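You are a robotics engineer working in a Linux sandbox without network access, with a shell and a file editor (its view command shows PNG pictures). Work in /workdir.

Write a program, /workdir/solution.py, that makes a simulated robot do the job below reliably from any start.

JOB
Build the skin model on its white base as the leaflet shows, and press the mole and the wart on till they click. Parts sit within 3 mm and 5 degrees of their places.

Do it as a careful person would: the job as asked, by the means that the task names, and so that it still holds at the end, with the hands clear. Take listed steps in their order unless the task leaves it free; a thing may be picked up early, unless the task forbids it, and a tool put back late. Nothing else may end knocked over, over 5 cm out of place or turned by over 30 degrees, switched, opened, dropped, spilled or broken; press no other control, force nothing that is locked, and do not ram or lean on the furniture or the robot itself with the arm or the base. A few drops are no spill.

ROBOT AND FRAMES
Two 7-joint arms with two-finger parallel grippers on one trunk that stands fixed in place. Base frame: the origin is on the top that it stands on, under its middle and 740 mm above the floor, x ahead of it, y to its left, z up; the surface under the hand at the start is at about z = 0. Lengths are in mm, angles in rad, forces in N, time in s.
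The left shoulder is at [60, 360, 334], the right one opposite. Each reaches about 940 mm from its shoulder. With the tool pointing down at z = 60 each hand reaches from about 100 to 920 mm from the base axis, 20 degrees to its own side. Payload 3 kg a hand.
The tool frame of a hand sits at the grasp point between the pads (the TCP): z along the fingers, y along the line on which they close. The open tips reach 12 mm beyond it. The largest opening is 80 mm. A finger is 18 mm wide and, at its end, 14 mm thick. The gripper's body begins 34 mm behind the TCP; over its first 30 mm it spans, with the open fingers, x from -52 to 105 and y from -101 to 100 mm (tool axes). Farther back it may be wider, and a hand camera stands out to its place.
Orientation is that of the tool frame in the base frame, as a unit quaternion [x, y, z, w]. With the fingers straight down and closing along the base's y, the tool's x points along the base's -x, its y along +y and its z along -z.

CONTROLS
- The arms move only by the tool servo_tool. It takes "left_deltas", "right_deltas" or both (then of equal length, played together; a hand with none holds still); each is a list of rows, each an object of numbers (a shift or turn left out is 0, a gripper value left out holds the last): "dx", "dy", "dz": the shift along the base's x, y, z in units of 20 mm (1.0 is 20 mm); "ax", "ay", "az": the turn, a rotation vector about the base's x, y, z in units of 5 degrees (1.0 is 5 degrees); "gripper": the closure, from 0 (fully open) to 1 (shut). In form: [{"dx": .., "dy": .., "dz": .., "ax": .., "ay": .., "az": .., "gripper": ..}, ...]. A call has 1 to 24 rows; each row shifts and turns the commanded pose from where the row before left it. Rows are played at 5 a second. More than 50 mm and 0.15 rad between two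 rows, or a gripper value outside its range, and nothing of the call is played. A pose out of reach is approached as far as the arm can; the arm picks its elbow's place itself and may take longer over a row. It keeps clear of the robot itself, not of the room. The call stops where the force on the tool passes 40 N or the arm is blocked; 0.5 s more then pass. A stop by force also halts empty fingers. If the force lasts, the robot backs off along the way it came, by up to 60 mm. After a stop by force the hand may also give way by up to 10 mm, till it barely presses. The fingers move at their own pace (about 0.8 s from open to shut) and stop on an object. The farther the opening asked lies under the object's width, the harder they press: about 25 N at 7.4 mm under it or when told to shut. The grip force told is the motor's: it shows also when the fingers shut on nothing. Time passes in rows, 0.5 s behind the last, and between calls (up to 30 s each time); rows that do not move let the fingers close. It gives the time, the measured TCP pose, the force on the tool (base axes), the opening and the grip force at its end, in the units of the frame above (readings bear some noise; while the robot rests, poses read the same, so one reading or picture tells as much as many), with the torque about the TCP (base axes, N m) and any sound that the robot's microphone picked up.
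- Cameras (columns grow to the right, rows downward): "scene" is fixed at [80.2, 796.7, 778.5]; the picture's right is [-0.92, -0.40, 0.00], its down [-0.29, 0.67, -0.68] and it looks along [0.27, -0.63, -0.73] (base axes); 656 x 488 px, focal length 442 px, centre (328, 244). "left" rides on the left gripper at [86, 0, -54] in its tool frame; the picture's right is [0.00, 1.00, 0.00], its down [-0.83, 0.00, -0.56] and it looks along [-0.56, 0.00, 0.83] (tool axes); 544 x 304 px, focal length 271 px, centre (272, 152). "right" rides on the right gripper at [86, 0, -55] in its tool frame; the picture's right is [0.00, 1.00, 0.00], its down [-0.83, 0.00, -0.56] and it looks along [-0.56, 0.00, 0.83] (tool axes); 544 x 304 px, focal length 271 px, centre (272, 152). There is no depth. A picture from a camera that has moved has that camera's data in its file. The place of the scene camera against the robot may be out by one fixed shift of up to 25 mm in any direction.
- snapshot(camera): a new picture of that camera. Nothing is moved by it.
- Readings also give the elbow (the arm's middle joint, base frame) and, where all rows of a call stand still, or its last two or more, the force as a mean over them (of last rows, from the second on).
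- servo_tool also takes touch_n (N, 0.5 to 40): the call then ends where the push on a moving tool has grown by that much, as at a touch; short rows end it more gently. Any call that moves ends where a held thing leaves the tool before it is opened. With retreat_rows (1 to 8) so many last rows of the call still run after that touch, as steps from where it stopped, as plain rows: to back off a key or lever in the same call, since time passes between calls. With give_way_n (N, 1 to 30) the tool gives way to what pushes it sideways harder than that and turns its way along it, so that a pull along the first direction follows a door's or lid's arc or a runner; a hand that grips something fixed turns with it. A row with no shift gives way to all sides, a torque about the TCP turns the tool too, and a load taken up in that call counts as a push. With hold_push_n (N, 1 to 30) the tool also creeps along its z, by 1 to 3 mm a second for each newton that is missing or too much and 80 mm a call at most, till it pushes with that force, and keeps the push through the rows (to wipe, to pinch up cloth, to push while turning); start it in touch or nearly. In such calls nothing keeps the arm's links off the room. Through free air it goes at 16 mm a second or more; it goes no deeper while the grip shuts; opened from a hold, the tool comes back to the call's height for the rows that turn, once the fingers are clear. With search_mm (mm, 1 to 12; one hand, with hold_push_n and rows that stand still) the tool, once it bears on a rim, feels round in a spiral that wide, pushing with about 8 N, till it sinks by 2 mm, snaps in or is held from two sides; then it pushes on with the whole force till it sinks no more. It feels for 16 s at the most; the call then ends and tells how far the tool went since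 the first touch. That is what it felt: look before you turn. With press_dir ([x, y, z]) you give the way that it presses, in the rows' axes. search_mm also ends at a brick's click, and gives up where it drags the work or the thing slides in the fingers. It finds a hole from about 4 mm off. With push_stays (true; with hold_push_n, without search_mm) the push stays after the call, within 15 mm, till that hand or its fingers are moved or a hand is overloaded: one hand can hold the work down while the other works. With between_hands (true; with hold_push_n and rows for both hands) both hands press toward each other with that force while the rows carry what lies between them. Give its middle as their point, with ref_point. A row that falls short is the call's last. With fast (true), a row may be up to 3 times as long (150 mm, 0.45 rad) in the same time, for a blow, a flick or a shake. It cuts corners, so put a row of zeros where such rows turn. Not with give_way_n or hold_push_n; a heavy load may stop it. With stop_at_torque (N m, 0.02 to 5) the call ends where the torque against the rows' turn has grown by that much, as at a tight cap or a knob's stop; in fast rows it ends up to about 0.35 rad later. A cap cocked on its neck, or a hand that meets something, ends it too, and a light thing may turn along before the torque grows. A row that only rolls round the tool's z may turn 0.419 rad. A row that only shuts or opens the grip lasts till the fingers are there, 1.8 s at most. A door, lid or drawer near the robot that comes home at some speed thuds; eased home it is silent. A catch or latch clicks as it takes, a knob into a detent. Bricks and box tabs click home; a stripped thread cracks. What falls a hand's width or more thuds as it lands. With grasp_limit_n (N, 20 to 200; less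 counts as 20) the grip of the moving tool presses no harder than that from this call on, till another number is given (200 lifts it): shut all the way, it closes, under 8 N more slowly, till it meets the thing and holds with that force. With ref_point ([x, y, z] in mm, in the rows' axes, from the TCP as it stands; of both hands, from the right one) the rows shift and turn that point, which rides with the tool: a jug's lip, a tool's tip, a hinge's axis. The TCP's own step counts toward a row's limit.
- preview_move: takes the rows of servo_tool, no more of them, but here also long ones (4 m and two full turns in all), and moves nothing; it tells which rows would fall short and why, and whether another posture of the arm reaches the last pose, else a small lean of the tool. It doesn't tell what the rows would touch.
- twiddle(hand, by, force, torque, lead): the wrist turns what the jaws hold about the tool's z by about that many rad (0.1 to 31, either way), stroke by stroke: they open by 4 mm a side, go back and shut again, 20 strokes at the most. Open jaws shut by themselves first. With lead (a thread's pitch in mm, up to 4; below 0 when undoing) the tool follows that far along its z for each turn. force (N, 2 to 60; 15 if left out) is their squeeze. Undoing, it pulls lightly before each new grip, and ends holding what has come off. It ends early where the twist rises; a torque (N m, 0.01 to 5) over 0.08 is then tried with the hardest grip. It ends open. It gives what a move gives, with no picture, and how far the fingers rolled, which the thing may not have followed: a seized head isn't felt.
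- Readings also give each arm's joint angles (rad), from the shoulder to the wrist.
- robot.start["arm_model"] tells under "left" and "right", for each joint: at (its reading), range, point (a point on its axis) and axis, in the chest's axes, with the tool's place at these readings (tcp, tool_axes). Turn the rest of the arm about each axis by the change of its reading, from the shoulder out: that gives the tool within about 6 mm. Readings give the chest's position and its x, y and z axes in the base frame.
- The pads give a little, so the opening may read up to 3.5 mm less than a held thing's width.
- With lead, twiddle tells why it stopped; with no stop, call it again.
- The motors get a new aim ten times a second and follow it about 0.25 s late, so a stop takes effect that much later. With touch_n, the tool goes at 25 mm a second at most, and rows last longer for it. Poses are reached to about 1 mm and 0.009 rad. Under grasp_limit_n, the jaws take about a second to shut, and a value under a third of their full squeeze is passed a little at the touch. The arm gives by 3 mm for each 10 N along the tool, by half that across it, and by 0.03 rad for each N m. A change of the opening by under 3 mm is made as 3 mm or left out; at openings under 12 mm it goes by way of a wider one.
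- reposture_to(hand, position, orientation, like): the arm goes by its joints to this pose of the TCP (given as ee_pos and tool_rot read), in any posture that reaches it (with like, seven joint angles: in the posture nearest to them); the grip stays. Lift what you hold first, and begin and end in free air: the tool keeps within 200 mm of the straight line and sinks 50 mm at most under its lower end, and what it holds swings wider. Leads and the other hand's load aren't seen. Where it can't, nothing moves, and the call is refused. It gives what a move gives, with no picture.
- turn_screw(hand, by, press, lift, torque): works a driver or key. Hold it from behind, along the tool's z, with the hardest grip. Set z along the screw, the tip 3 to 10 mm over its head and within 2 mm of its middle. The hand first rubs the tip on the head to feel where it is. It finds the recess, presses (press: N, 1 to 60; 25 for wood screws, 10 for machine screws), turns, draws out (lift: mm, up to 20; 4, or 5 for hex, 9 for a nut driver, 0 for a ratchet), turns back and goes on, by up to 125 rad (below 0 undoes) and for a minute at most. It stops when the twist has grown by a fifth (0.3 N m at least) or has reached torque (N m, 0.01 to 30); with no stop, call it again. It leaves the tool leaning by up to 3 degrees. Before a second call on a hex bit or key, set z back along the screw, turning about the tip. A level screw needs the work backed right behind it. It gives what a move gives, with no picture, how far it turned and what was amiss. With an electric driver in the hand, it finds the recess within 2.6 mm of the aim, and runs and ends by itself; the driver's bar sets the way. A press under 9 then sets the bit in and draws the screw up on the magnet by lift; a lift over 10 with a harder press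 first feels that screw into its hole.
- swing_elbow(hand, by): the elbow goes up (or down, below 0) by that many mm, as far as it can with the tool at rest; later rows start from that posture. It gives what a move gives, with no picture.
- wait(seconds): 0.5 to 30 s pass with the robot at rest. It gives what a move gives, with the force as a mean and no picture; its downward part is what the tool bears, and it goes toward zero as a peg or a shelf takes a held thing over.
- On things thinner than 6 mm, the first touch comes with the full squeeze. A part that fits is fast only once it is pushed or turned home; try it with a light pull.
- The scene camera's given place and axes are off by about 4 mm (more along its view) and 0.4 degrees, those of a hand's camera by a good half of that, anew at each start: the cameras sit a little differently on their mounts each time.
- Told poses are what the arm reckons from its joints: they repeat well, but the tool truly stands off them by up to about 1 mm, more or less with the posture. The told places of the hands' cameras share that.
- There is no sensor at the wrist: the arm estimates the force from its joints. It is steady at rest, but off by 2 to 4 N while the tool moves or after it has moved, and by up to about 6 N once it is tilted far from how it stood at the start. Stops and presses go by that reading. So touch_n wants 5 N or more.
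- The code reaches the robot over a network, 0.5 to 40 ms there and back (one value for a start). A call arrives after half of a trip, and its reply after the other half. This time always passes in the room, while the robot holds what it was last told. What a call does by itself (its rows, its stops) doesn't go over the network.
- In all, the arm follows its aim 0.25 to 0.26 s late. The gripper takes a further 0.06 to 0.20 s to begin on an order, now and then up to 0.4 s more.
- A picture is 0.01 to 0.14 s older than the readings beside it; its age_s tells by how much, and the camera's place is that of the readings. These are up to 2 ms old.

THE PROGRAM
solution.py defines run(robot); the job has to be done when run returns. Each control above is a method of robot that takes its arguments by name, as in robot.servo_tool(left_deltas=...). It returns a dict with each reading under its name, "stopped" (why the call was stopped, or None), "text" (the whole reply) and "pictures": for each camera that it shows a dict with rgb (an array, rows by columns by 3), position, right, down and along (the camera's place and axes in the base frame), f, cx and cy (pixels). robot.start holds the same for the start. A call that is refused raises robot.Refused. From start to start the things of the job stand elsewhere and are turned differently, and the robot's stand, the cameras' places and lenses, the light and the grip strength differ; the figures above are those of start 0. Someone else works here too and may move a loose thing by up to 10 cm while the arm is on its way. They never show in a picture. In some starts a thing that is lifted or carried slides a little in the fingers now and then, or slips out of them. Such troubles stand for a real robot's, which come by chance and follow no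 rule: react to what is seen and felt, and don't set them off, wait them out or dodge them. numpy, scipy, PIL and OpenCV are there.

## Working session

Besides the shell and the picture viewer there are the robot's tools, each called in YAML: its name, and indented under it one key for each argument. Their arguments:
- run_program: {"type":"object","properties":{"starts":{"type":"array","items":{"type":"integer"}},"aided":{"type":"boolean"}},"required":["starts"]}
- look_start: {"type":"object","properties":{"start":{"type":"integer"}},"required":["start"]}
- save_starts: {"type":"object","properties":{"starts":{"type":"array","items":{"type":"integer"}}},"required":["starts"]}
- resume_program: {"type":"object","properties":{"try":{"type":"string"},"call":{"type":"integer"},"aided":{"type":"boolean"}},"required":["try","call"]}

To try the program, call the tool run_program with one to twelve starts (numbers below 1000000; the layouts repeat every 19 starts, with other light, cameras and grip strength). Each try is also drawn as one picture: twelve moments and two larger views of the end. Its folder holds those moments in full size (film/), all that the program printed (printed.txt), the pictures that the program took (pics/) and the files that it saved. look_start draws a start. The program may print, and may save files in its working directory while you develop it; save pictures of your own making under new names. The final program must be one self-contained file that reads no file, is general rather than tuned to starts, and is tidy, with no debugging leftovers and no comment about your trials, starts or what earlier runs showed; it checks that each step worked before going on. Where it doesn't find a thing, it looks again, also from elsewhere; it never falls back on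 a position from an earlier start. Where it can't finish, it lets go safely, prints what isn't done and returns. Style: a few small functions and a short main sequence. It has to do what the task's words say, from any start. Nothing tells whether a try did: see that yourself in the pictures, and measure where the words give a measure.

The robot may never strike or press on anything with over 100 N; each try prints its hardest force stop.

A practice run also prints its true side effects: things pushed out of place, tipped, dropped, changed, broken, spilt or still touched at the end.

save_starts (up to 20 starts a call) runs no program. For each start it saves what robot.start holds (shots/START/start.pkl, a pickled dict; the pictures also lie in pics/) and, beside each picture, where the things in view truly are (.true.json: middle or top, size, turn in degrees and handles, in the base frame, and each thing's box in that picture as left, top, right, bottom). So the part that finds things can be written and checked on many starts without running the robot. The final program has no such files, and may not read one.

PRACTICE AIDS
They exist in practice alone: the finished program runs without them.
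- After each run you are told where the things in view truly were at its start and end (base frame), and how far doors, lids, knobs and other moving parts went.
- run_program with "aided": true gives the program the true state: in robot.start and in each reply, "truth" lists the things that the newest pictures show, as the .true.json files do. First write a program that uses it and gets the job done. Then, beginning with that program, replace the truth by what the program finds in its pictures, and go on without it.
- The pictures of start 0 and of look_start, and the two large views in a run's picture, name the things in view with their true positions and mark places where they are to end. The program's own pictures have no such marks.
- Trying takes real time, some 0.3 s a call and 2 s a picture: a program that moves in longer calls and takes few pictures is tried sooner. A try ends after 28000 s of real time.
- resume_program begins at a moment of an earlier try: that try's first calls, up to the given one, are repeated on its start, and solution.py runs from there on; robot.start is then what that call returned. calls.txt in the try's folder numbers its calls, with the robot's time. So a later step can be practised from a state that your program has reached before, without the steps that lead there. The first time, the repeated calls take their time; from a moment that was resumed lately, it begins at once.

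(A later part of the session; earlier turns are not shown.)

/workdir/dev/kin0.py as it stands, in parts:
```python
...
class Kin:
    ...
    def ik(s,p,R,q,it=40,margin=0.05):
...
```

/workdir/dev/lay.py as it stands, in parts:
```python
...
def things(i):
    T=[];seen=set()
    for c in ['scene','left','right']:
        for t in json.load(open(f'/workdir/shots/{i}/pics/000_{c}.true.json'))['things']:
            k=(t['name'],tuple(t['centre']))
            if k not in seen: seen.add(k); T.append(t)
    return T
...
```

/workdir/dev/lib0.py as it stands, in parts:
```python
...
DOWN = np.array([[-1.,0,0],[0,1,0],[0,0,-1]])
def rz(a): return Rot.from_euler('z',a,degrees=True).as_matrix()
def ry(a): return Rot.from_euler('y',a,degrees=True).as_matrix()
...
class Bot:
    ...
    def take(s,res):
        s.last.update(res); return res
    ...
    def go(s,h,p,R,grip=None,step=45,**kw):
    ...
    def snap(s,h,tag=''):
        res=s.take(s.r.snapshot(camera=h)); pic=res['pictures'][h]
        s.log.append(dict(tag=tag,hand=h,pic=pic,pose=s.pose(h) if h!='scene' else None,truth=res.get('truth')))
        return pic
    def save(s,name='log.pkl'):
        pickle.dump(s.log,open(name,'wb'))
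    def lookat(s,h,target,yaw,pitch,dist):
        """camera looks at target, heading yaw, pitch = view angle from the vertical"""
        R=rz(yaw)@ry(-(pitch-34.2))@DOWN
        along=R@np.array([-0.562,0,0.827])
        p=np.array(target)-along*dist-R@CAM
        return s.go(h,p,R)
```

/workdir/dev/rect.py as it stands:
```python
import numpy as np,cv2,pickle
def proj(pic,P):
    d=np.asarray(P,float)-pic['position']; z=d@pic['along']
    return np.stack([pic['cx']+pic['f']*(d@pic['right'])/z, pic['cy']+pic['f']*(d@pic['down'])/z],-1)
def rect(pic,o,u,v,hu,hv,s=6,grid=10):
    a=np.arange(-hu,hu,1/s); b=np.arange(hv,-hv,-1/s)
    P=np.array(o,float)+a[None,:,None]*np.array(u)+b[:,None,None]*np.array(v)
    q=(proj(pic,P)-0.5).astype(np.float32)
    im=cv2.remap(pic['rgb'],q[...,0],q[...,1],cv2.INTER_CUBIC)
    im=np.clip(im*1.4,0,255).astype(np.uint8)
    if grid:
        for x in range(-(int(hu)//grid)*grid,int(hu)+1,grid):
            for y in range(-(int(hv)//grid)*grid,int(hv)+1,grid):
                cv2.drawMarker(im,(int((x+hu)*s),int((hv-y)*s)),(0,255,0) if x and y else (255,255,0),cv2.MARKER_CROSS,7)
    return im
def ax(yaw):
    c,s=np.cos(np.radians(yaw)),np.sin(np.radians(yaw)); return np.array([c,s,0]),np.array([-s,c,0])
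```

```bash
cd /workdir; sed -e 's/(1 is at the shoulder)//; s/left hand would fall short: //' runs/006_start0/printed.txt | cut -c1-250
```

```text
right go [ 363 -520  330] err [-0.5  0.2 -0.5] [ 0.34 -0.11  0.  ] t 2.8 []
left go [400 300 250] err [0.1 0.4 0.3] [ 0.11 -0.11  0.  ] t 4.3 []
[ 0.05 -0.53  0.13  2.81  0.09  0.85  0.11]
rep [420. 330. 200.] like [-0.5  -0.41  0.64  2.81  0.37  0.7  -0.19] 
    got [-0.48 -0.41  0.63  2.81  0.37  0.7  -0.18] dt 1.6 err [-0.1 -0.7 -0.2] None fk [-0.09 -0.2   0.09]
left go [420 330 150] err [-0.3 -0.1  0.5] [ 0.11 -0.11  0.34] t 7.6 []
[-0.53 -0.23  0.69  2.84  0.3   0.5  -0.12]
left go [420 330 200] err [-0.1  0.5 -0.4] [-0.11  0.34 -0.11] t 9.1 []
[-0.47 -0.4   0.61  2.81  0.35  0.7  -0.18]
left go [420 300 200] err [0.5 0.5 0.1] [ 0.23 -0.11  0.  ] t 10.5 []
[-0.45 -0.41  0.68  2.8   0.39  0.7  -0.12]
left go [420 330 200] err [-0.2 -0.5 -0.3] [-0.46 -0.34 -0.23] t 11.6 []
[-0.47 -0.41  0.62  2.81  0.38  0.69 -0.19]
left go [450 100 200] err [0.  0.3 0.1] [0.11 0.11 0.23] t 14.6 []
[-0.49 -0.06  1.08  2.48  0.08  0.69  0.53]
left go [420 330 200] err [ 0.  -0.5 -0.1] [-0.11  0.11  0.11] t 17.5 []
[-0.5  -0.41  0.64  2.81  0.38  0.7  -0.18]
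[188, 438] -39 0 mine 8 | row 1, 2 (row 1: the arm would meet the robot's body; short by 25.0 mm and 0.052 rad; no clear posture reaches the last pose from here)
[188, 438] -39 -20 mine 3 | row 1, 2 (row 1: the arm would meet the robot's body; short by 50.0 mm and 0.122 rad; no clear posture reaches the last pose from here)
[188, 438] -39 20 mine 1 | ould fall short: row 2 (row 2: the arm would meet the robot's body; short by 135.0 mm and 0.332 rad; no clear posture reaches the last pose from here; it does with the tool turned by [-0.384, 0.314, 0.175] rad about the bas
[188, 438] -39 -35 mine 7 | row 1, 2 (row 1: joint 4 at its end ; short by 64.0 mm and 0.192 rad; no clear posture reaches the last pose from here)
[188, 438] -39 35 mine 0 | would fall short: row 2 (row 2: the arm would meet the robot's body; short by 55.0 mm and 0.157 rad; no clear posture reaches the last pose from here; it does with the tool turned by [-0.332, 0.262, 0.297] rad about the bas
[188, 438] 141 0 mine 13 | row 2, 3 (row 2: the arm would meet the robot's body; short by 76.0 mm and 0.593 rad; no clear posture reaches the last pose from here)
[188, 438] 141 -20 mine 8 | ld fall short: row 2, 3 (row 2: the arm would meet the robot's body; short by 72.0 mm and 0.576 rad; no clear posture reaches the last pose from here; it does with the tool turned by [-0.384, 0.314, 0.175] rad about the ba
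[188, 438] 141 20 mine 1 | row 2, 3 (row 2: joint 4 at its end ; short by 74.0 mm and 0.576 rad; no clear posture reaches the last pose from here)
[188, 438] 141 -35 mine 4 | ld fall short: row 2, 3 (row 2: the arm would meet the robot's body; short by 62.0 mm and 0.506 rad; no clear posture reaches the last pose from here; it does with the tool turned by [-0.332, 0.279, 0.297] rad about the ba
[188, 438] 141 35 mine 10 | row 2, 3 (row 2: joint 4 at its end ; short by 67.0 mm and 0.541 rad; no clear posture reaches the last pose from here)
[188, 438] 51 0 mine 10 | row 1, 2 (row 1: the arm would meet the robot's body; short by 25.0 mm and 0.07 rad; no clear posture reaches the last pose from here)
[188, 438] 51 -20 mine 0 | row 1, 2 (row 1: the arm would meet the robot's body; short by 52.0 mm and 0.157 rad; no clear posture reaches the last pose from here)
[188, 438] 51 20 mine 2 |  would fall short: row 2 (row 2: the arm would meet the robot's body; short by 109.0 mm and 0.349 rad; no clear posture reaches the last pose from here; it does with the tool turned by [-0.209, 0.157, 0.0] rad about the base
[188, 438] 51 -35 mine 0 | row 1, 2 (row 1: joint 4 at its end ; short by 65.0 mm and 0.227 rad; no clear posture reaches the last pose from here)
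[188, 438] 51 35 mine 3 | every row is in reach
[188, 438] -129 0 mine 21 | would fall short: row 2, 3 (row 2: the arm would meet the robot's body; short by 77.0 mm and 0.576 rad; no clear posture reaches the last pose from here; it does with the tool turned by [0.157, 0.209, 0.0] rad about the ba
[188, 438] -129 -20 mine 3 | row 2, 3 (row 2: joint 4 at its end ; short by 52.0 mm and 0.367 rad; another posture of the arm reaches the last pose)
[188, 438] -129 20 mine 0 | ould fall short: row 2, 3 (row 2: the arm would meet the robot's body; short by 81.0 mm and 0.593 rad; no clear posture reaches the last pose from here; it does with the tool turned by [-0.401, 0.332, 0.0] rad about the ba
[188, 438] -129 -35 mine 10 | every row is in reach
[188, 438] -129 35 mine 0 | row 2, 3 (row 2: the arm would meet the robot's body; short by 81.0 mm and 0.593 rad; no clear posture reaches the last pose from here)
[141, 501] 60 0 mine 10 | all short: row 1, 2 (row 1: joint 4 at its end ; short by 56.0 mm and 0.157 rad; no clear posture reaches the last pose from here; it does with the tool turned by [-0.454, 0.262, 0.0] rad about the base axes)
[141, 501] 60 -20 mine 0 | row 1, 2 (row 1: joint 4 at its end ; short by 79.0 mm and 0.244 rad; no clear posture reaches the last pose from here)
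[141, 501] 60 20 mine 3 |  short: row 2 (row 2: joint 2, 4 at its end ; short by 172.0 mm and 0.524 rad; no clear posture reaches the last pose from here; it does with the tool turned by [-0.244, -0.052, 0.07] rad about the base axes)
[141, 501] 60 -35 mine 0 | row 1, 2 (row 1: joint 4 at its end ; short by 91.0 mm and 0.297 rad; no clear posture reaches the last pose from here)
[141, 501] 60 35 mine 23 | every row is in reach
[141, 501] 240 0 mine 17 | row 2, 3 (row 2: the arm would meet the robot's body; short by 118.0 mm and 0.681 rad; another posture of the arm reaches the last pose)
[141, 501] 240 -20 mine 7 | row 2, 3 (row 2: the arm would meet the robot's body; short by 109.0 mm and 0.611 rad; another posture of the arm reaches the last pose)
[141, 501] 240 20 mine 0 |  fall short: row 2, 3 (row 2: the arm would meet the robot's body; short by 119.0 mm and 0.681 rad; no clear posture reaches the last pose from here; it does with the tool turned by [-0.244, -0.052, -0.07] rad about the bas
[141, 501] 240 -35 mine 32 | row 2 (row 2: joint 4 at its end ; short by 82.0 mm and 0.489 rad; another posture of the arm reaches the last pose)
[141, 501] 240 35 mine 0 |  fall short: row 2, 3 (row 2: the arm would meet the robot's body; short by 118.0 mm and 0.698 rad; no clear posture reaches the last pose from here; it does with the tool turned by [-0.471, -0.07, -0.209] rad about the bas
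[250, 400] 0 0 mine 30 | and would fall short: row 1 (row 1: the arm would meet the robot's body; short by 97.0 mm and 0.0 rad; no clear posture reaches the last pose from here; it does with the tool turned by [-0.192, 0.192, 0.0] rad about the base 
[250, 400] 0 -20 mine 0 | ll short: row 1 (row 1: joint 4 at its end ; short by 142.0 mm and 0.192 rad; no clear posture reaches the last pose from here; it does with the tool turned by [-0.349, 0.367, -0.122] rad about the base axes)
[250, 400] 0 20 mine 0 | every row is in reach
[250, 400] 0 -35 mine 0 | fall short: row 1 (row 1: joint 4 at its end ; short by 160.0 mm and 0.401 rad; no clear posture reaches the last pose from here; it does with the tool turned by [-0.436, 0.0, -0.297] rad about the base axes)
[250, 400] 0 35 mine 53 | every row is in reach
[250, 400] 90 0 mine 33 | d would fall short: row 2 (row 2: the arm would meet the robot's body; short by 95.0 mm and 0.593 rad; no clear posture reaches the last pose from here; it does with the tool turned by [-0.192, 0.192, 0.0] rad about the base
[250, 400] 90 -20 mine 12 | would fall short: row 2 (row 2: the arm would meet the robot's body; short by 120.0 mm and 0.768 rad; no clear posture reaches the last pose from here; it does with the tool turned by [-0.192, 0.175, 0.07] rad about the ba
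[250, 400] 90 20 mine 5 | row 2 (row 2: joint 4 at its end ; short by 32.0 mm and 0.209 rad; another posture of the arm reaches the last pose)
[250, 400] 90 -35 mine 10 |  would fall short: row 1, 2 (row 1: the arm would meet the robot's body; short by 8.0 mm and 0.052 rad; no clear posture reaches the last pose from here; it does with the tool turned by [0.0, 0.209, 0.157] rad about the ba
[250, 400] 90 35 mine 19 | every row is in reach
[250, 400] 180 0 mine 20 | row 3, 4 (row 3: the arm would meet the robot's body; short by 32.0 mm and 0.401 rad; another posture of the arm reaches the last pose)
[250, 400] 180 -20 mine 8 | every row is in reach
[250, 400] 180 20 mine 0 | short: row 2, 3, 4 (row 2: joint 4 at its end ; short by 10.0 mm and 0.122 rad; no clear posture reaches the last pose from here; it does with the tool turned by [-0.244, 0.0, -0.087] rad about the base axes)
[250, 400] 180 -35 mine 32 | every row is in reach
[250, 400] 180 35 mine 0 | ort: row 2, 3, 4 (row 2: joint 4 at its end ; short by 22.0 mm and 0.262 rad; no clear posture reaches the last pose from here; it does with the tool turned by [-0.297, 0.367, -0.209] rad about the base axes)
[250, 400] -90 0 mine 25 | hand would fall short: row 2 (row 2: the arm would meet the robot's body; short by 97.0 mm and 0.611 rad; no clear posture reaches the last pose from here; it does with the tool turned by [0.0, 0.262, 0.0] rad about the bas
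[250, 400] -90 -20 mine 9 | row 2 (row 2: joint 4 at its end ; short by 109.0 mm and 0.681 rad; another posture of the arm reaches the last pose)
[250, 400] -90 20 mine 2 | nd would fall short: row 2 (row 2: the arm would meet the robot's body; short by 76.0 mm and 0.489 rad; no clear posture reaches the last pose from here; it does with the tool turned by [0.0, 0.244, 0.087] rad about the bas
[250, 400] -90 -35 mine 13 | row 2 (row 2: joint 4 at its end ; short by 115.0 mm and 0.768 rad; another posture of the arm reaches the last pose)
[250, 400] -90 35 mine 0 | nd would fall short: row 2 (row 2: the arm would meet the robot's body; short by 60.0 mm and 0.401 rad; no clear posture reaches the last pose from here; it does with the tool turned by [0.0, 0.209, 0.157] rad about the bas
```

```bash
cd /workdir; python3 -c "
import sys; sys.path.insert(0,'dev')
from rect import *; from lay import things
from PIL import Image
ims=[]
for i in range(19):
    d=pickle.load(open(f'shots/{i}/start.pkl','rb'))
    t=[t for t in things(i) if t['name']=='leaflet'][0]
    u,f=ax(t['yaw']); c=np.array(t['centre'],float); c[2]=0
    up=f*np.cos(np.radians(63))+np.array([0,0,np.sin(np.radians(63))])
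    ims.append(rect(d['pictures']['scene'],c-f*96+up*145,u,up,215,150,0.9,0))
ims.append(ims[0]*0)
Image.fromarray(np.vstack([np.hstack(ims[k:k+5]) for k in range(0,20,5)])).save('v/leafs.png')
"
```

```text
(no output)
```

View /workdir/v/leafs.png

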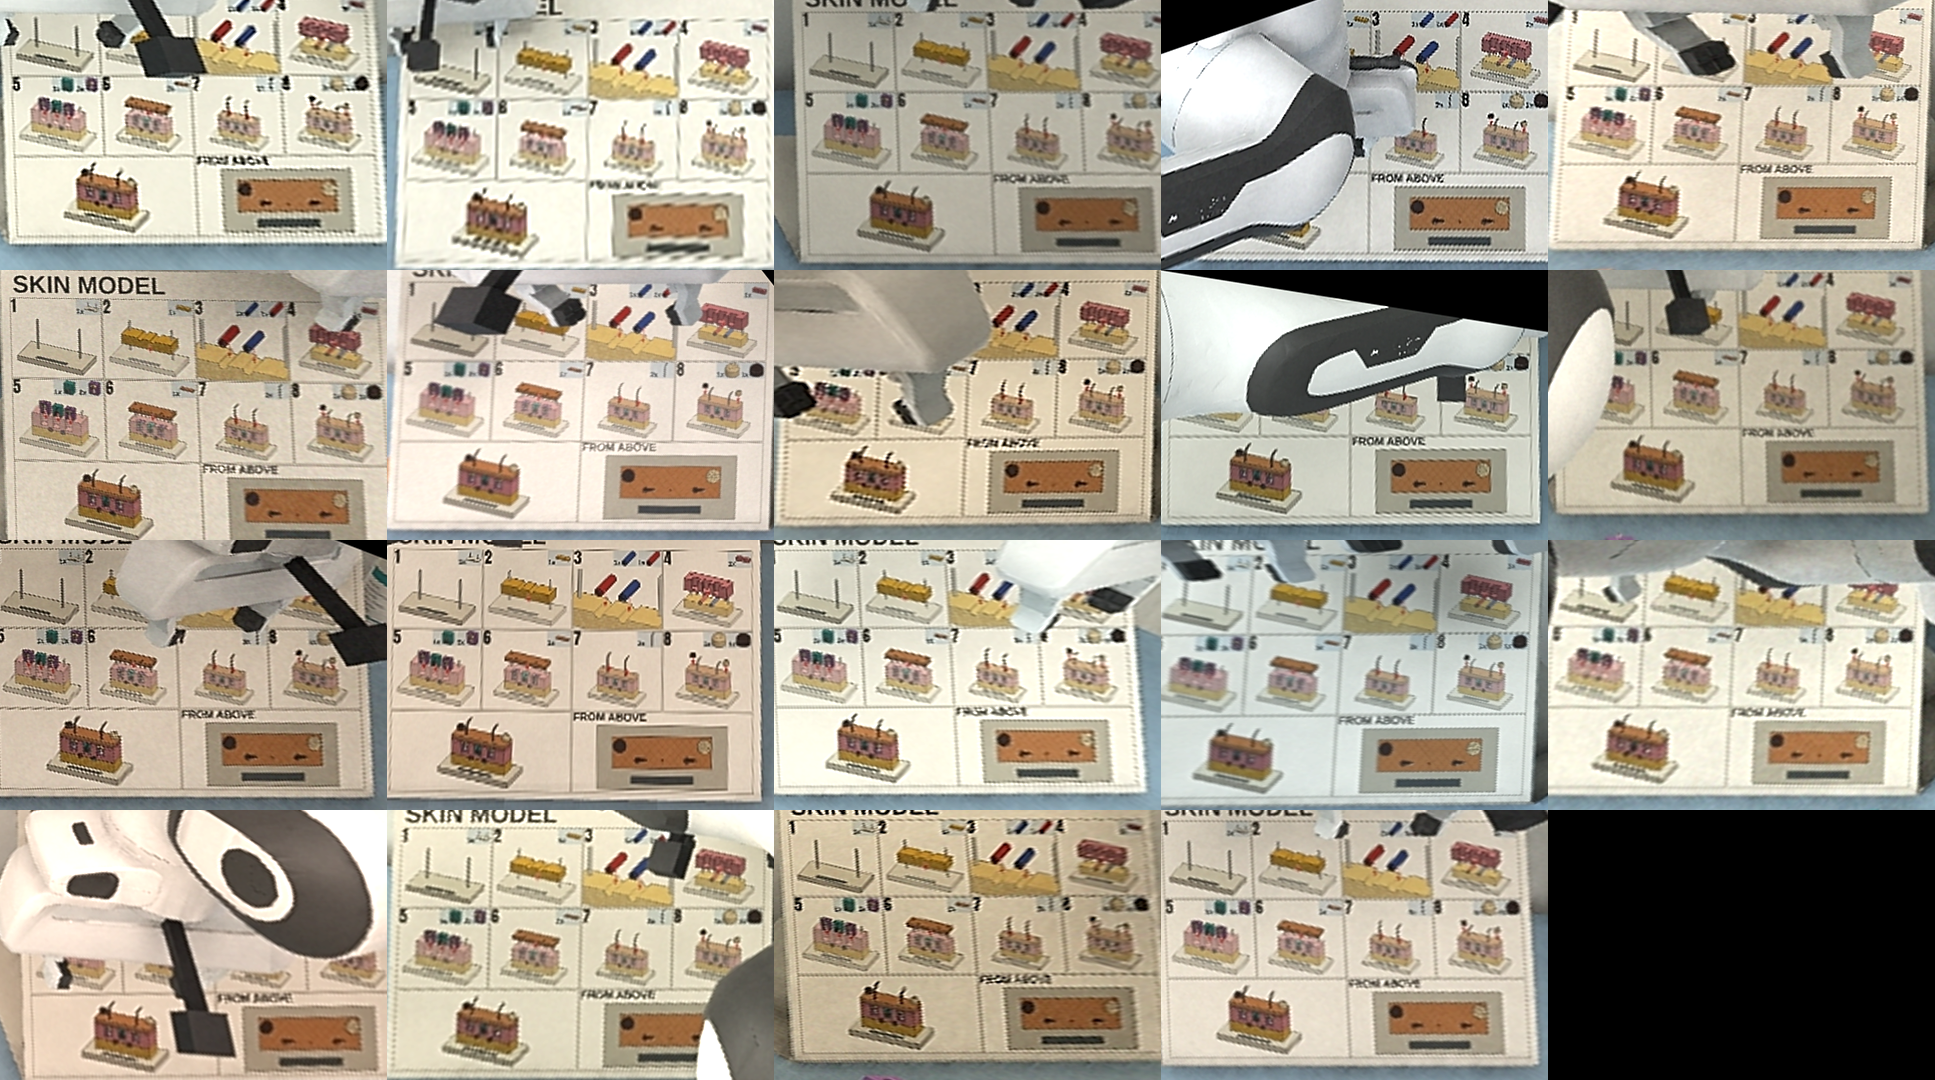

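```bash
cd /workdir; cat > dev/ba.py <<'EOF'
import numpy as np,cv2,pickle
from scipy.spatial.transform import Rotation as Rot
from scipy.optimize import least_squares
np.set_printoptions(suppress=True,precision=2,linewidth=200)
def pose(p=(0,0,0),w=(0,0,0)):
    T=np.eye(4); T[:3,3]=p; T[:3,:3]=Rot.from_rotvec(w,degrees=True).as_matrix(); return T
def app(T,P): return P@T[:3,:3].T+T[:3,3]
class V:
    def __init__(s,l,gamma=1.0):
        p=l['pic']; s.rgb=p['rgb']; s.img=cv2.GaussianBlur(255*(p['rgb'].astype(np.float32)/255)**gamma,(0,0),0.6)
        s.T=np.eye(4); s.T[:3,:3]=Rot.from_matrix(np.stack([p['right'],p['down'],p['along']],1)).as_matrix(); s.T[:3,3]=p['position']; s.f=p['f']; s.c=np.array([p['cx'],p['cy']])-0.5
    def px(s,C): return s.c+s.f*C[...,:2]/C[...,2:]
# model: list of (name, p0,p1, n1,n2, shift dir) ; rods: (name,p0,p1,r)
def box(nm,lo,hi,skip=()):
    E=[]; lo=np.array(lo,float);hi=np.array(hi,float); I=np.eye(3)
    for a in range(3):
        b,c=(a+1)%3,(a+2)%3
        for sb in(-1,1):
            for sc in(-1,1):
                p=lo.copy(); p[b]=(lo,hi)[sb>0][b]; p[c]=(lo,hi)[sc>0][c]; q=p.copy(); q[a]=hi[a]
                n1,n2=f"{nm}{'xyz'[b]}{'-+'[sb>0]}",f"{nm}{'xyz'[c]}{'-+'[sc>0]}"
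                E.append((p,q,I[b]*sb,I[c]*sc,[(n1,I[b]),(n2,I[c])]))
    return E
Z=np.array([0,0,1.]);X=np.array([1.,0,0]);Y=np.array([0,1.,0])
def circ(nm,x,y,z,r,zn,sx=1):
    a=np.linspace(0,2*np.pi,17); P=np.stack([x+r*np.cos(a),y+r*np.sin(a),z+0*a],1); m=(a[1:]+a[:-1])/2
    return [(P[i],P[i+1],Z,Z,[(nm+'r',np.array([np.cos(m[i]),np.sin(m[i]),0])),(nm+'x',X*sx),(nm+'y',Y),(zn,Z)]) for i in range(16)]
def seg(nm,p,q,d,zn): return [(np.array(p,float),np.array(q,float),Z,Z,[(nm,d),(zn,Z)])]
def samples(E,rods,eye,step=1.5):
    out=[]
    E=list(E)
    for nm,p,q,r,ex in rods:
        p,q=np.array(p,float),np.array(q,float); n=np.cross(q-p,eye-p); n/=np.linalg.norm(n); e=(eye-p)/np.linalg.norm(eye-p)
        for s in(-1,1): E.append((p+s*r*n,q+s*r*n,e,e,[(nm+'r',s*n)]+ex))
    for p,q,n1,n2,par in E:
        L=np.linalg.norm(q-p); d=eye-(p+q)/2; d/=np.linalg.norm(d)
        a,b=n1@d,n2@d
        if max(a,b)<0.15 or -0.02<min(a,b)<0.2: continue
        n=max(1,int(L/step))
        for t in (np.arange(n)+.5)/n:
            if L>5 and min(t,1-t)*L<1.5: continue
            out.append((p+(q-p)*t,(q-p)/L,par))
    return out
def measure(v,C,T,r):
    uv=v.px(C); t=v.px(C+T*.1)-uv; t/=np.linalg.norm(t,axis=1)[:,None]; n=t[:,::-1]*[1,-1]
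    s=np.arange(-r-1.5,r+1.51,.5)
    prof=0
    for k in(-1,0,1):
        g=(uv[:,None]+n[:,None]*s[:,None]+k*t[:,None]).astype(np.float32)
        prof=prof+cv2.remap(v.img,g[...,0],g[...,1],cv2.INTER_CUBIC)/3
    G=np.linalg.norm(prof[:,4:]-prof[:,:-4],axis=2); s=s[2:-2]
    i=np.argmax(G[:,1:-1]*np.exp(-.5*(s[1:-1]/r)**2),1)+1; k=np.arange(len(i))
    for _ in range(2): i=np.clip(i+(G[k,i+1]>G[k,i])-(G[k,i-1]>G[k,i]).astype(int),1,len(s)-2)
    a,b,c=G[k,i-1],G[k,i],G[k,i+1]
    off=s[i]+.25*(a-c)/np.minimum(a-2*b+c,-1e-6)
    ok=(b>8)&(b>=a)&(b>=c)&(uv[:,0]>6)&(uv[:,0]<538)&(uv[:,1]>6)&(uv[:,1]<232)&(C[:,2]>20)
    return uv+n*off[:,None],n,ok
def bundle(views,objs,free,radii=(9,5,3,2,2),show=None):
    """objs: name->(E,rods,[x,y,z,yaw],viewidx)"""
    names=list(objs); x=np.concatenate([np.zeros(6)]+[objs[n][2] for n in names]+[np.zeros(len(free))]).astype(float); x0=x.copy(); nb=6+4*len(names)
    for it,r in enumerate(radii):
        obs=[]
        for k,nm in enumerate(names):
            for vi in objs[nm][3]:
                v=views[vi]; o=x[6+4*k:10+4*k]; M=np.linalg.inv(v.T@pose(x[:3],x[3:6]))@pose(o[:3],(0,0,o[3]))
                S=samples(objs[nm][0],objs[nm][1],np.linalg.inv(M)[:3,3])
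                P=np.array([s[0] for s in S]); T=np.array([s[1] for s in S]); D=np.zeros((len(S),len(free),3))
                for i,s in enumerate(S):
                    for pn,d in s[2]:
                        if pn in free: D[i,free.index(pn)]+=d
                m,n,ok=measure(v,app(M,P+np.einsum('ijk,j->ik',D,x[nb:])),T@M[:3,:3].T,r)
                obs.append((k,v,P[ok],D[ok],m[ok],n[ok]))
        def res(x,parts=False):
            R=[]
            for k,v,P,D,m,n in obs:
                o=x[6+4*k:10+4*k]; M=np.linalg.inv(v.T@pose(x[:3],x[3:6]))@pose(o[:3],(0,0,o[3]))
                R.append(((v.px(app(M,P+np.einsum('ijk,j->ik',D,x[nb:])))-m)*n).sum(1))
            if parts: return R
            return np.concatenate(R+[x[:3]/10,x[3:6]/1,x[nb:]*(3 if it<2 else .1)])
        x=least_squares(res,x,loss='soft_l1' if it<2 else 'cauchy',f_scale=.3 if it>1 else 1).x
    print('cam',x[:6])
    for k,nm in enumerate(names): print(nm,x[6+4*k:10+4*k])
    print({f:round(float(v),2) for f,v in zip(free,x[nb:])})
    print('med res',[round(float(np.median(np.abs(r))),2) for r in res(x,True)])
    return x
EOF
cat > dev/ba1.py <<'EOF'
from ba import *
import sys
L=pickle.load(open('/workdir/runs/004_start5/log.pkl','rb'))
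for gamma in (1.0,2.2):
    views=[V(l,gamma) for l in L]
    base=box('b',(-105,-50,0),(105,50,16))+seg('l0',(-50,-40.5,16),(50,-40.5,16),Y,'bz+')+seg('l1',(-50,-29.5,16),(50,-29.5,16),Y,'bz+')+seg('lx',(-50,-40.5,16),(-50,-29.5,16),-X,'bz+')+seg('lx',(50,-40.5,16),(50,-29.5,16),X,'bz+')
    rods=[('p',(s*68,18,20),(s*68,18,108),3,[('px',X*s),('py',Y)]) for s in(-1,1)]
    fat=box('f',(-80,-25,0),(80,25,30))+circ('fh',-68,10,30,3.5,'fz+',-1)+circ('fh',68,10,30,3.5,'fz+')
    for s in(-1,1):
        fat+=seg('g0',(s*12.5,-25,30),(s*12.5,25,30),X*s,'fz+')+seg('g1',(s*27.5,-25,30),(s*27.5,25,30),X*s,'fz+')
    fol=box('o',(-14.5,-8.5,0),(14.5,8.5,34))+circ('oh',0,0,34,4,'oz+')
    gl=box('s',(-14.5,-8.5,0),(14.5,8.5,34))
    objs=dict(base=(base,rods,[276,-50,0,-90],[0,1,2,3,4]),fat=(fat,[],[230,211,0,24],[5,6,7,8]),fol=(fol,[],[408.5,324.5,0,-15],[10,11,12,13]),gl=(gl,[],[447,-87,0,134],[16,17,18]))
    x=bundle(views,objs,['bx+','bx-','by+','by-','bz+','l0','l1','lx','pr','px','py','fx+','fx-','fy+','fy-','fhr','fhx','fhy','g0','g1','ox+','oy+','oz+','ohr','ohx','ohy','sx+','sy+','sz+'])
    pickle.dump(x[:6],open('/workdir/dev/calL.pkl','wb')) if gamma==1 else 0
    der=box('d',(-80,-25,0),(80,25,44))+circ('dh',-68,10,44,3.5,'dz+',-1)+circ('dh',68,10,44,3.5,'dz+')
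    for c in(-40,0,40):
        der+=seg('back',(c-15,-3,44),(c+15,-3,44),Y,'dz+')
        for s in(-1,1):
            der+=seg('side',(c+s*15,-3,44),(c+s*15,-20.5,44),X*s,'dz+')+seg('lip',(c+s*15,-20.5,44),(c+s*10.5,-20.5,44),Y,'dz+')+seg('win',(c+s*10.5,-25,44),(c+s*10.5,-20.5,44),X*s,'dz+')
    rest=box('r',(-85,-30,0),(85,30,4))+box('k',(15,-12,4),(85,12,32))
    rr=[('v',(-65,-22,20),(-65,22,20),7,[('ax',X),('vz',Z)]),('v',(-20,-22,20),(-20,22,20),7,[('vx',X),('vz',Z)]),('h',(32,0,35),(32,0,60),3.4,[('h1x',X),('hy',Y)]),('h',(76,0,35),(76,0,60),3.4,[('h2x',X),('hy',Y)])]
    objs=dict(der=(der,[],[528,-319,0,95],[19,20,21,22,23,24,26,27,29]),rest=(rest,rr,[427,-420,0,-100],[22,23,24]),rest2=(rest,rr,[426,-418,0,-101],[25,26,27,28,29]))
    x=bundle(views,objs,['dx+','dy+','dy-','dhr','dhx','dhy','back','side','lip','win','rx+','ry+','rz+','kx+','kx-','ky+','ky-','kz+','vr','ax','vx','vz','hr','h1x','h2x','hy'])
    pickle.dump(x[:6],open('/workdir/dev/calR.pkl','wb')) if gamma==1 else 0
EOF
cd dev; time python3 ba1.py
```

```text
cam [ 0.54 -0.97  4.24 -0.17 -0.17 -0.13]
base [275.79 -50.08   4.3  -90.08]
fat [229.74 211.65  -1.49  23.72]
fol [408.94 324.97  -1.03 -14.88]
gl [446.33 -87.37  -0.11 133.42]
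{'bx+': -1.46, 'bx-': 0.37, 'by+': -0.88, 'by-': -0.39, 'bz+': -3.74, 'l0': 0.27, 'l1': 0.76, 'lx': -0.16, 'pr': 0.03, 'px': 0.08, 'py': 0.21, 'fx+': 0.22, 'fx-': -0.02, 'fy+': -0.16, 'fy-': 0.11, 'fhr': -0.04, 'fhx': 0.14, 'fhy': 0.06, 'g0': 0.04, 'g1': 0.02, 'ox+': -0.6, 'oy+': -0.33, 'oz+': -0.58, 'ohr': -0.06, 'ohx': -0.47, 'ohy': -0.18, 'sx+': -0.56, 'sy+': -0.43, 'sz+': -1.42}
med res [0.17, 0.16, 0.14, 0.12, 0.17, 0.13, 0.17, 0.17, 0.21, 0.15, 0.23, 0.14, 0.22, 0.21, 0.32, 0.24]
cam [-0.71  3.8  -1.34  0.59 -0.06 -0.43]
der [ 528.78 -317.06    1.97   95.48]
rest [ 428.74 -419.47    4.09  -99.76]
rest2 [ 427.05 -418.55    4.55  -99.92]
{'dx+': -0.3, 'dy+': -0.01, 'dy-': 0.3, 'dhr': -0.37, 'dhx': -0.3, 'dhy': -0.05, 'back': -0.2, 'side': -0.3, 'lip': 0.01, 'win': 0.34, 'rx+': 0.17, 'ry+': -0.81, 'rz+': -0.76, 'kx+': -0.03, 'kx-': -0.46, 'ky+': -0.31, 'ky-': -0.03, 'kz+': -2.0, 'vr': -0.29, 'ax': -1.77, 'vx': -1.75, 'vz': -3.34, 'hr': -3.4, 'h1x': -1.15, 'h2x': -1.51, 'hy': 0.44}
med res [0.19, 0.58, 0.46, 0.16, 0.24, 0.46, 0.29, 0.35, 0.2, 0.19, 0.29, 0.28, 1.13, 0.23, 0.27, 0.47, 0.47]
cam [ 0.53 -1.08  4.22 -0.2  -0.17 -0.12]
base [275.77 -50.09   4.33 -90.08]
fat [229.67 211.73  -1.39  23.72]
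fol [408.87 325.02   2.5  -14.81]
gl [446.42 -87.4    0.43 133.26]
{'bx+': -1.71, 'bx-': 0.49, 'by+': -1.08, 'by-': -0.24, 'bz+': -3.71, 'l0': 0.1, 'l1': 0.96, 'lx': 0.04, 'pr': 0.07, 'px': 0.1, 'py': 0.23, 'fx+': 0.1, 'fx-': 0.07, 'fy+': -0.25, 'fy-': 0.21, 'fhr': 0.18, 'fhx': 0.08, 'fhy': 0.05, 'g0': -0.03, 'g1': 0.07, 'ox+': -0.41, 'oy+': -0.37, 'oz+': -4.13, 'ohr': 0.11, 'ohx': -0.47, 'ohy': -0.21, 'sx+': -0.4, 'sy+': -0.47, 'sz+': -1.94}
med res [0.16, 0.15, 0.12, 0.12, 0.16, 0.1, 0.16, 0.17, 0.21, 0.17, 0.24, 0.11, 0.16, 0.13, 0.81, 0.18]
cam [-1.06  4.15 -2.48  0.61 -0.01 -0.46]
der [ 528.92 -316.85    2.42   95.51]
rest [ 428.93 -418.97    7.25  -99.64]
rest2 [ 427.   -417.12    7.81  -99.86]
{'dx+': -0.21, 'dy+': -0.0, 'dy-': 0.15, 'dhr': -0.02, 'dhx': -0.12, 'dhy': 0.01, 'back': -0.07, 'side': -0.04, 'lip': -0.29, 'win': 0.49, 'rx+': 2.48, 'ry+': -0.63, 'rz+': -3.97, 'kx+': 0.99, 'kx-': 1.27, 'ky+': -0.34, 'ky-': -0.41, 'kz+': -4.65, 'vr': 0.31, 'ax': -1.02, 'vx': -0.72, 'vz': -6.34, 'hr': -3.4, 'h1x': 0.55, 'h2x': 1.8, 'hy': 1.77}
med res [0.2, 0.76, 0.41, 0.16, 0.25, 0.41, 0.25, 0.33, 0.17, 0.24, 0.13, 0.23, 1.56, 0.19, 0.23, 0.72, 0.19]
real	0m34.957s
user	0m57.981s
sys	0m0.490s
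```

```bash
cd /workdir; cat > dev/e5.py <<'EOF'
def run(robot):
    np.set_printoptions(suppress=True,precision=2,linewidth=200)
    import io,contextlib
    b=Bot(robot); K=Kin(robot.start,'left'); rng=np.random.default_rng(0)
    def q(): return np.array(b.last['left_joint angles'])
    def rep(p,R,like):
        try:
            b.take(robot.reposture_to(hand='left',position=[float(x) for x in p],orientation=Rot.from_matrix(R).as_quat().tolist(),like=[float(x) for x in like])); return True
        except robot.Refused as e: print('refused',p,like,e)
    b.go('right',[363,-520,330],DOWN)
    b.go('left',[400,100,300],DOWN)
    b.lookat('left',[30,0,60],-150,50,330); b.snap('left','pole')
    b.lookat('left',[30,0,30],-170,20,400); b.snap('left','pole')
    b.lookat('left',[60,-360,60],-120,45,520); b.snap('left','foot')
    b.lookat('left',[60,360,60],-200,45,420); b.snap('left','foot')
    b.save()
    data=[]
    S=np.array([60,360,0.])
    for k in range(70):
        az=rng.choice([0,30,60,90,110]); rel=rng.uniform(-180,90); tilt=rng.choice([0,0,15,30,45]); z=rng.choice([35,35,80,160]); sw=rng.choice([0,0,-0.6,0.6,-1.0,1.0])
        d=rz(az)@np.array([1.,0,0])
        R=rz(az)@ry(tilt)@rz(rel)@DOWN
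        seed=np.array([-np.radians(az)-sw,0.3,sw,2.6,0,0.3,np.radians(rel)])
        hi,e1=K.ik(S+d*400+[0,0,250],R,seed); lo,e2=K.ik(S+d*380+[0,0,z+20],R,hi)
        if max(e1[0],e2[0])>1: continue
        if not rep(S+d*400+[0,0,250],R,hi[0]) or not rep(S+d*380+[0,0,z+20],R,lo[0]): continue
        rows=b.rows('left',S+d*60+[0,0,z+20],R,step=15)
        txt=robot.preview_move(left_deltas=rows)['text']
        res=b.take(robot.servo_tool(left_deltas=rows))
        p=b.pose('left')[0]
        print(az,round(rel),tilt,z,sw,'r',np.hypot(*(p-S)[:2]).round(),q(),txt[txt.find('(row'):][:60],res['stopped'])
        data.append((q(),txt))
        rep(S+d*400+[0,0,250],R,hi[0])
    print(res['text'])
    rep([400,100,250],DOWN,[0.5,0,0,2.4,0,0.8,0.5])
    for z in (30,100,200,300,400):
      for yaw in (0,-90,-180):
        R=rz(yaw)@DOWN
        rows=b.rows('left',[300,0,z],R,step=400,astep=0.9)+[dict(dx=-1)]*17
        txt=robot.preview_move(left_deltas=rows)['text']
        print(z,yaw,len(rows)-17,txt[28:36],txt[txt.find('(row'):][:90])
    pickle.dump((data,robot.start['arm_model']),open('self.pkl','wb'))
EOF
cat dev/lib0.py dev/kin0.py dev/e5.py > solution.py
```

```text
(no output)
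```

run_program:
  starts: [9]
  aided: true

```text
start 9: the program ran to its end; ended at 798 s after 361 calls; force stops 25, the hardest at 113 N; side effects: none; picture: runs/007_start9/film.png
truly, at the start (base frame, mm): fat layer middle [467.0, 120.0, 15.0], turned 93.0 degrees; dermis layer middle [195.0, -505.0, 22.0], turned 139.0 degrees; outer skin layer middle [135.0, -62.0, 7.0], turned 72.0 degrees; hair follicle middle [388.0, -342.0, 17.0], turned -88.0 degrees; hair follicle middle [531.0, -67.0, 17.0], turned 93.0 degrees; sweat gland middle [478.0, -253.0, 17.0], turned 108.0 degrees; model artery middle [323.0, -524.0, 20.0], turned -82.0 degrees; model vein middle [329.0, -569.0, 20.0], turned -82.0 degrees; model hair middle [342.0, -620.0, 56.0], turned -22.0 degrees; model hair middle [348.0, -664.0, 56.0], turned -22.0 degrees; model mole middle [486.0, -63.0, 8.0], turned -141.0 degrees; model wart middle [551.0, -554.0, 8.0], turned -14.0 degrees; model parts rest middle [331.0, -590.0, 16.0], turned -82.0 degrees; leaflet middle [692.0, -225.0, 133.0], turned -88.0 degrees; skin model base middle [276.0, -250.0, 58.0], turned -90.0 degrees
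truly, at the end (base frame, mm): fat layer middle [467.0, 120.0, 15.0], turned 93.0 degrees; dermis layer middle [195.0, -505.0, 22.0], turned 139.0 degrees; outer skin layer middle [135.0, -62.0, 7.0], turned 72.0 degrees; hair follicle middle [388.0, -342.0, 17.0], turned -88.0 degrees; hair follicle middle [531.0, -67.0, 17.0], turned 93.0 degrees; sweat gland middle [478.0, -253.0, 17.0], turned 108.0 degrees; model artery middle [323.0, -524.0, 20.0], turned -82.0 degrees; model vein middle [329.0, -569.0, 20.0], turned -82.0 degrees; model hair middle [342.0, -620.0, 56.0], turned -22.0 degrees; model hair middle [348.0, -664.0, 56.0], turned -22.0 degrees; model mole middle [486.0, -63.0, 8.0], turned -141.0 degrees; model wart middle [551.0, -554.0, 8.0], turned -14.0 degrees; model parts rest middle [331.0, -590.0, 16.0], turned -82.0 degrees; skin model base middle [276.0, -250.0, 58.0], turned -90.0 degrees
001]
left_force: [0.2, 2.0, 1.7]
left_torque: [-0.33, 0.05, -0.01]
left_finger_gap: 79.2
left_gripper_force: 0.2
left_joint angles: [2.133, 0.937, -1.609, 3.032, 1.456, 0.944, -1.66]
left_elbow: [-5.0, 101.9, 524.0]
left hand out of reach, approached as far as the arm can: row 9 (row 9: the arm would meet the robot's body; short by 9.0 mm and 0.0 rad)
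right_ee_pos: [362.0, -520.0, 329.4]
right_tool_rot: [0.001, 1.0, 0.001, 0.0]
right_force: [-1.2, 1.5, -0.2]
right_torque: [-0.06, -0.37, 0.16]
right_finger_gap: 79.9
right_gripper_force: 0.0
right_joint angles: [-0.471, -0.651, -0.016, 2.688, -0.009, 1.107, -0.478]
right_elbow: [-53.0, -304.0, 634.9]
left joints allow a turn about the tool's z of: [1.92, -1.92]
chest position: [-0.1, -0.2, 333.9]
chest axes: [[1.0, 0.0, 0.0], [0.0, 1.0, 0.0], [0.0, 0.0, 1.0]]
stops so far: 25, the hardest at 113 N
30 0 1 row 10,  (row 10: the arm would meet the robot's body; short by 18.0 mm and 0.0 rad; no clear postu
30 -90 2 row 11,  (row 11: the arm would meet the robot's body; short by 15.0 mm and 0.0 rad; no clear postu
30 -180 4 row 15,  (row 15: the arm would meet the robot's body; short by 6.0 mm and 0.0 rad; no clear postur
100 0 1 row 11,  (row 11: the arm would meet the robot's body; short by 14.0 mm and 0.0 rad; no clear postu
100 -90 2 row 12,  (row 12: the arm would meet the robot's body; short by 10.0 mm and 0.0 rad; no clear postu
100 -180 4 row 17,  (row 17: the arm would meet the robot's body; short by 21.0 mm and 0.0 rad; no clear postu
200 0 1 row 12,  (row 12: the arm would meet the robot's body; short by 11.0 mm and 0.0 rad; no clear postu
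200 -90 2 row 13,  (row 13: the arm would meet the robot's body; short by 8.0 mm and 0.0 rad; no clear postur
200 -180 4 row 18,  (row 18: the arm would meet the robot's body; short by 20.0 mm and 0.0 rad; no clear postu
300 0 1 row 13,  (row 13: the arm would meet the robot's body; short by 9.0 mm and 0.0 rad; no clear postur
300 -90 2 row 14,  (row 14: the arm would meet the robot's body; short by 6.0 mm and 0.0 rad; no clear postur
300 -180 4 row 19,  (row 19: the arm would meet the robot's body; short by 17.0 mm and 0.0 rad; no clear postu
400 0 1 row 14,  (row 14: the arm would meet the robot's body; short by 7.0 mm and 0.0 rad; no clear postur
400 -90 2 row 15,  (row 15: the arm would meet the robot's body; short by 4.0 mm and 0.0 rad; no clear postur
400 -180 4 row 20,  (row 20: the arm would meet the robot's body; short by 15.0 mm and 0.0 rad; no clear postu
```

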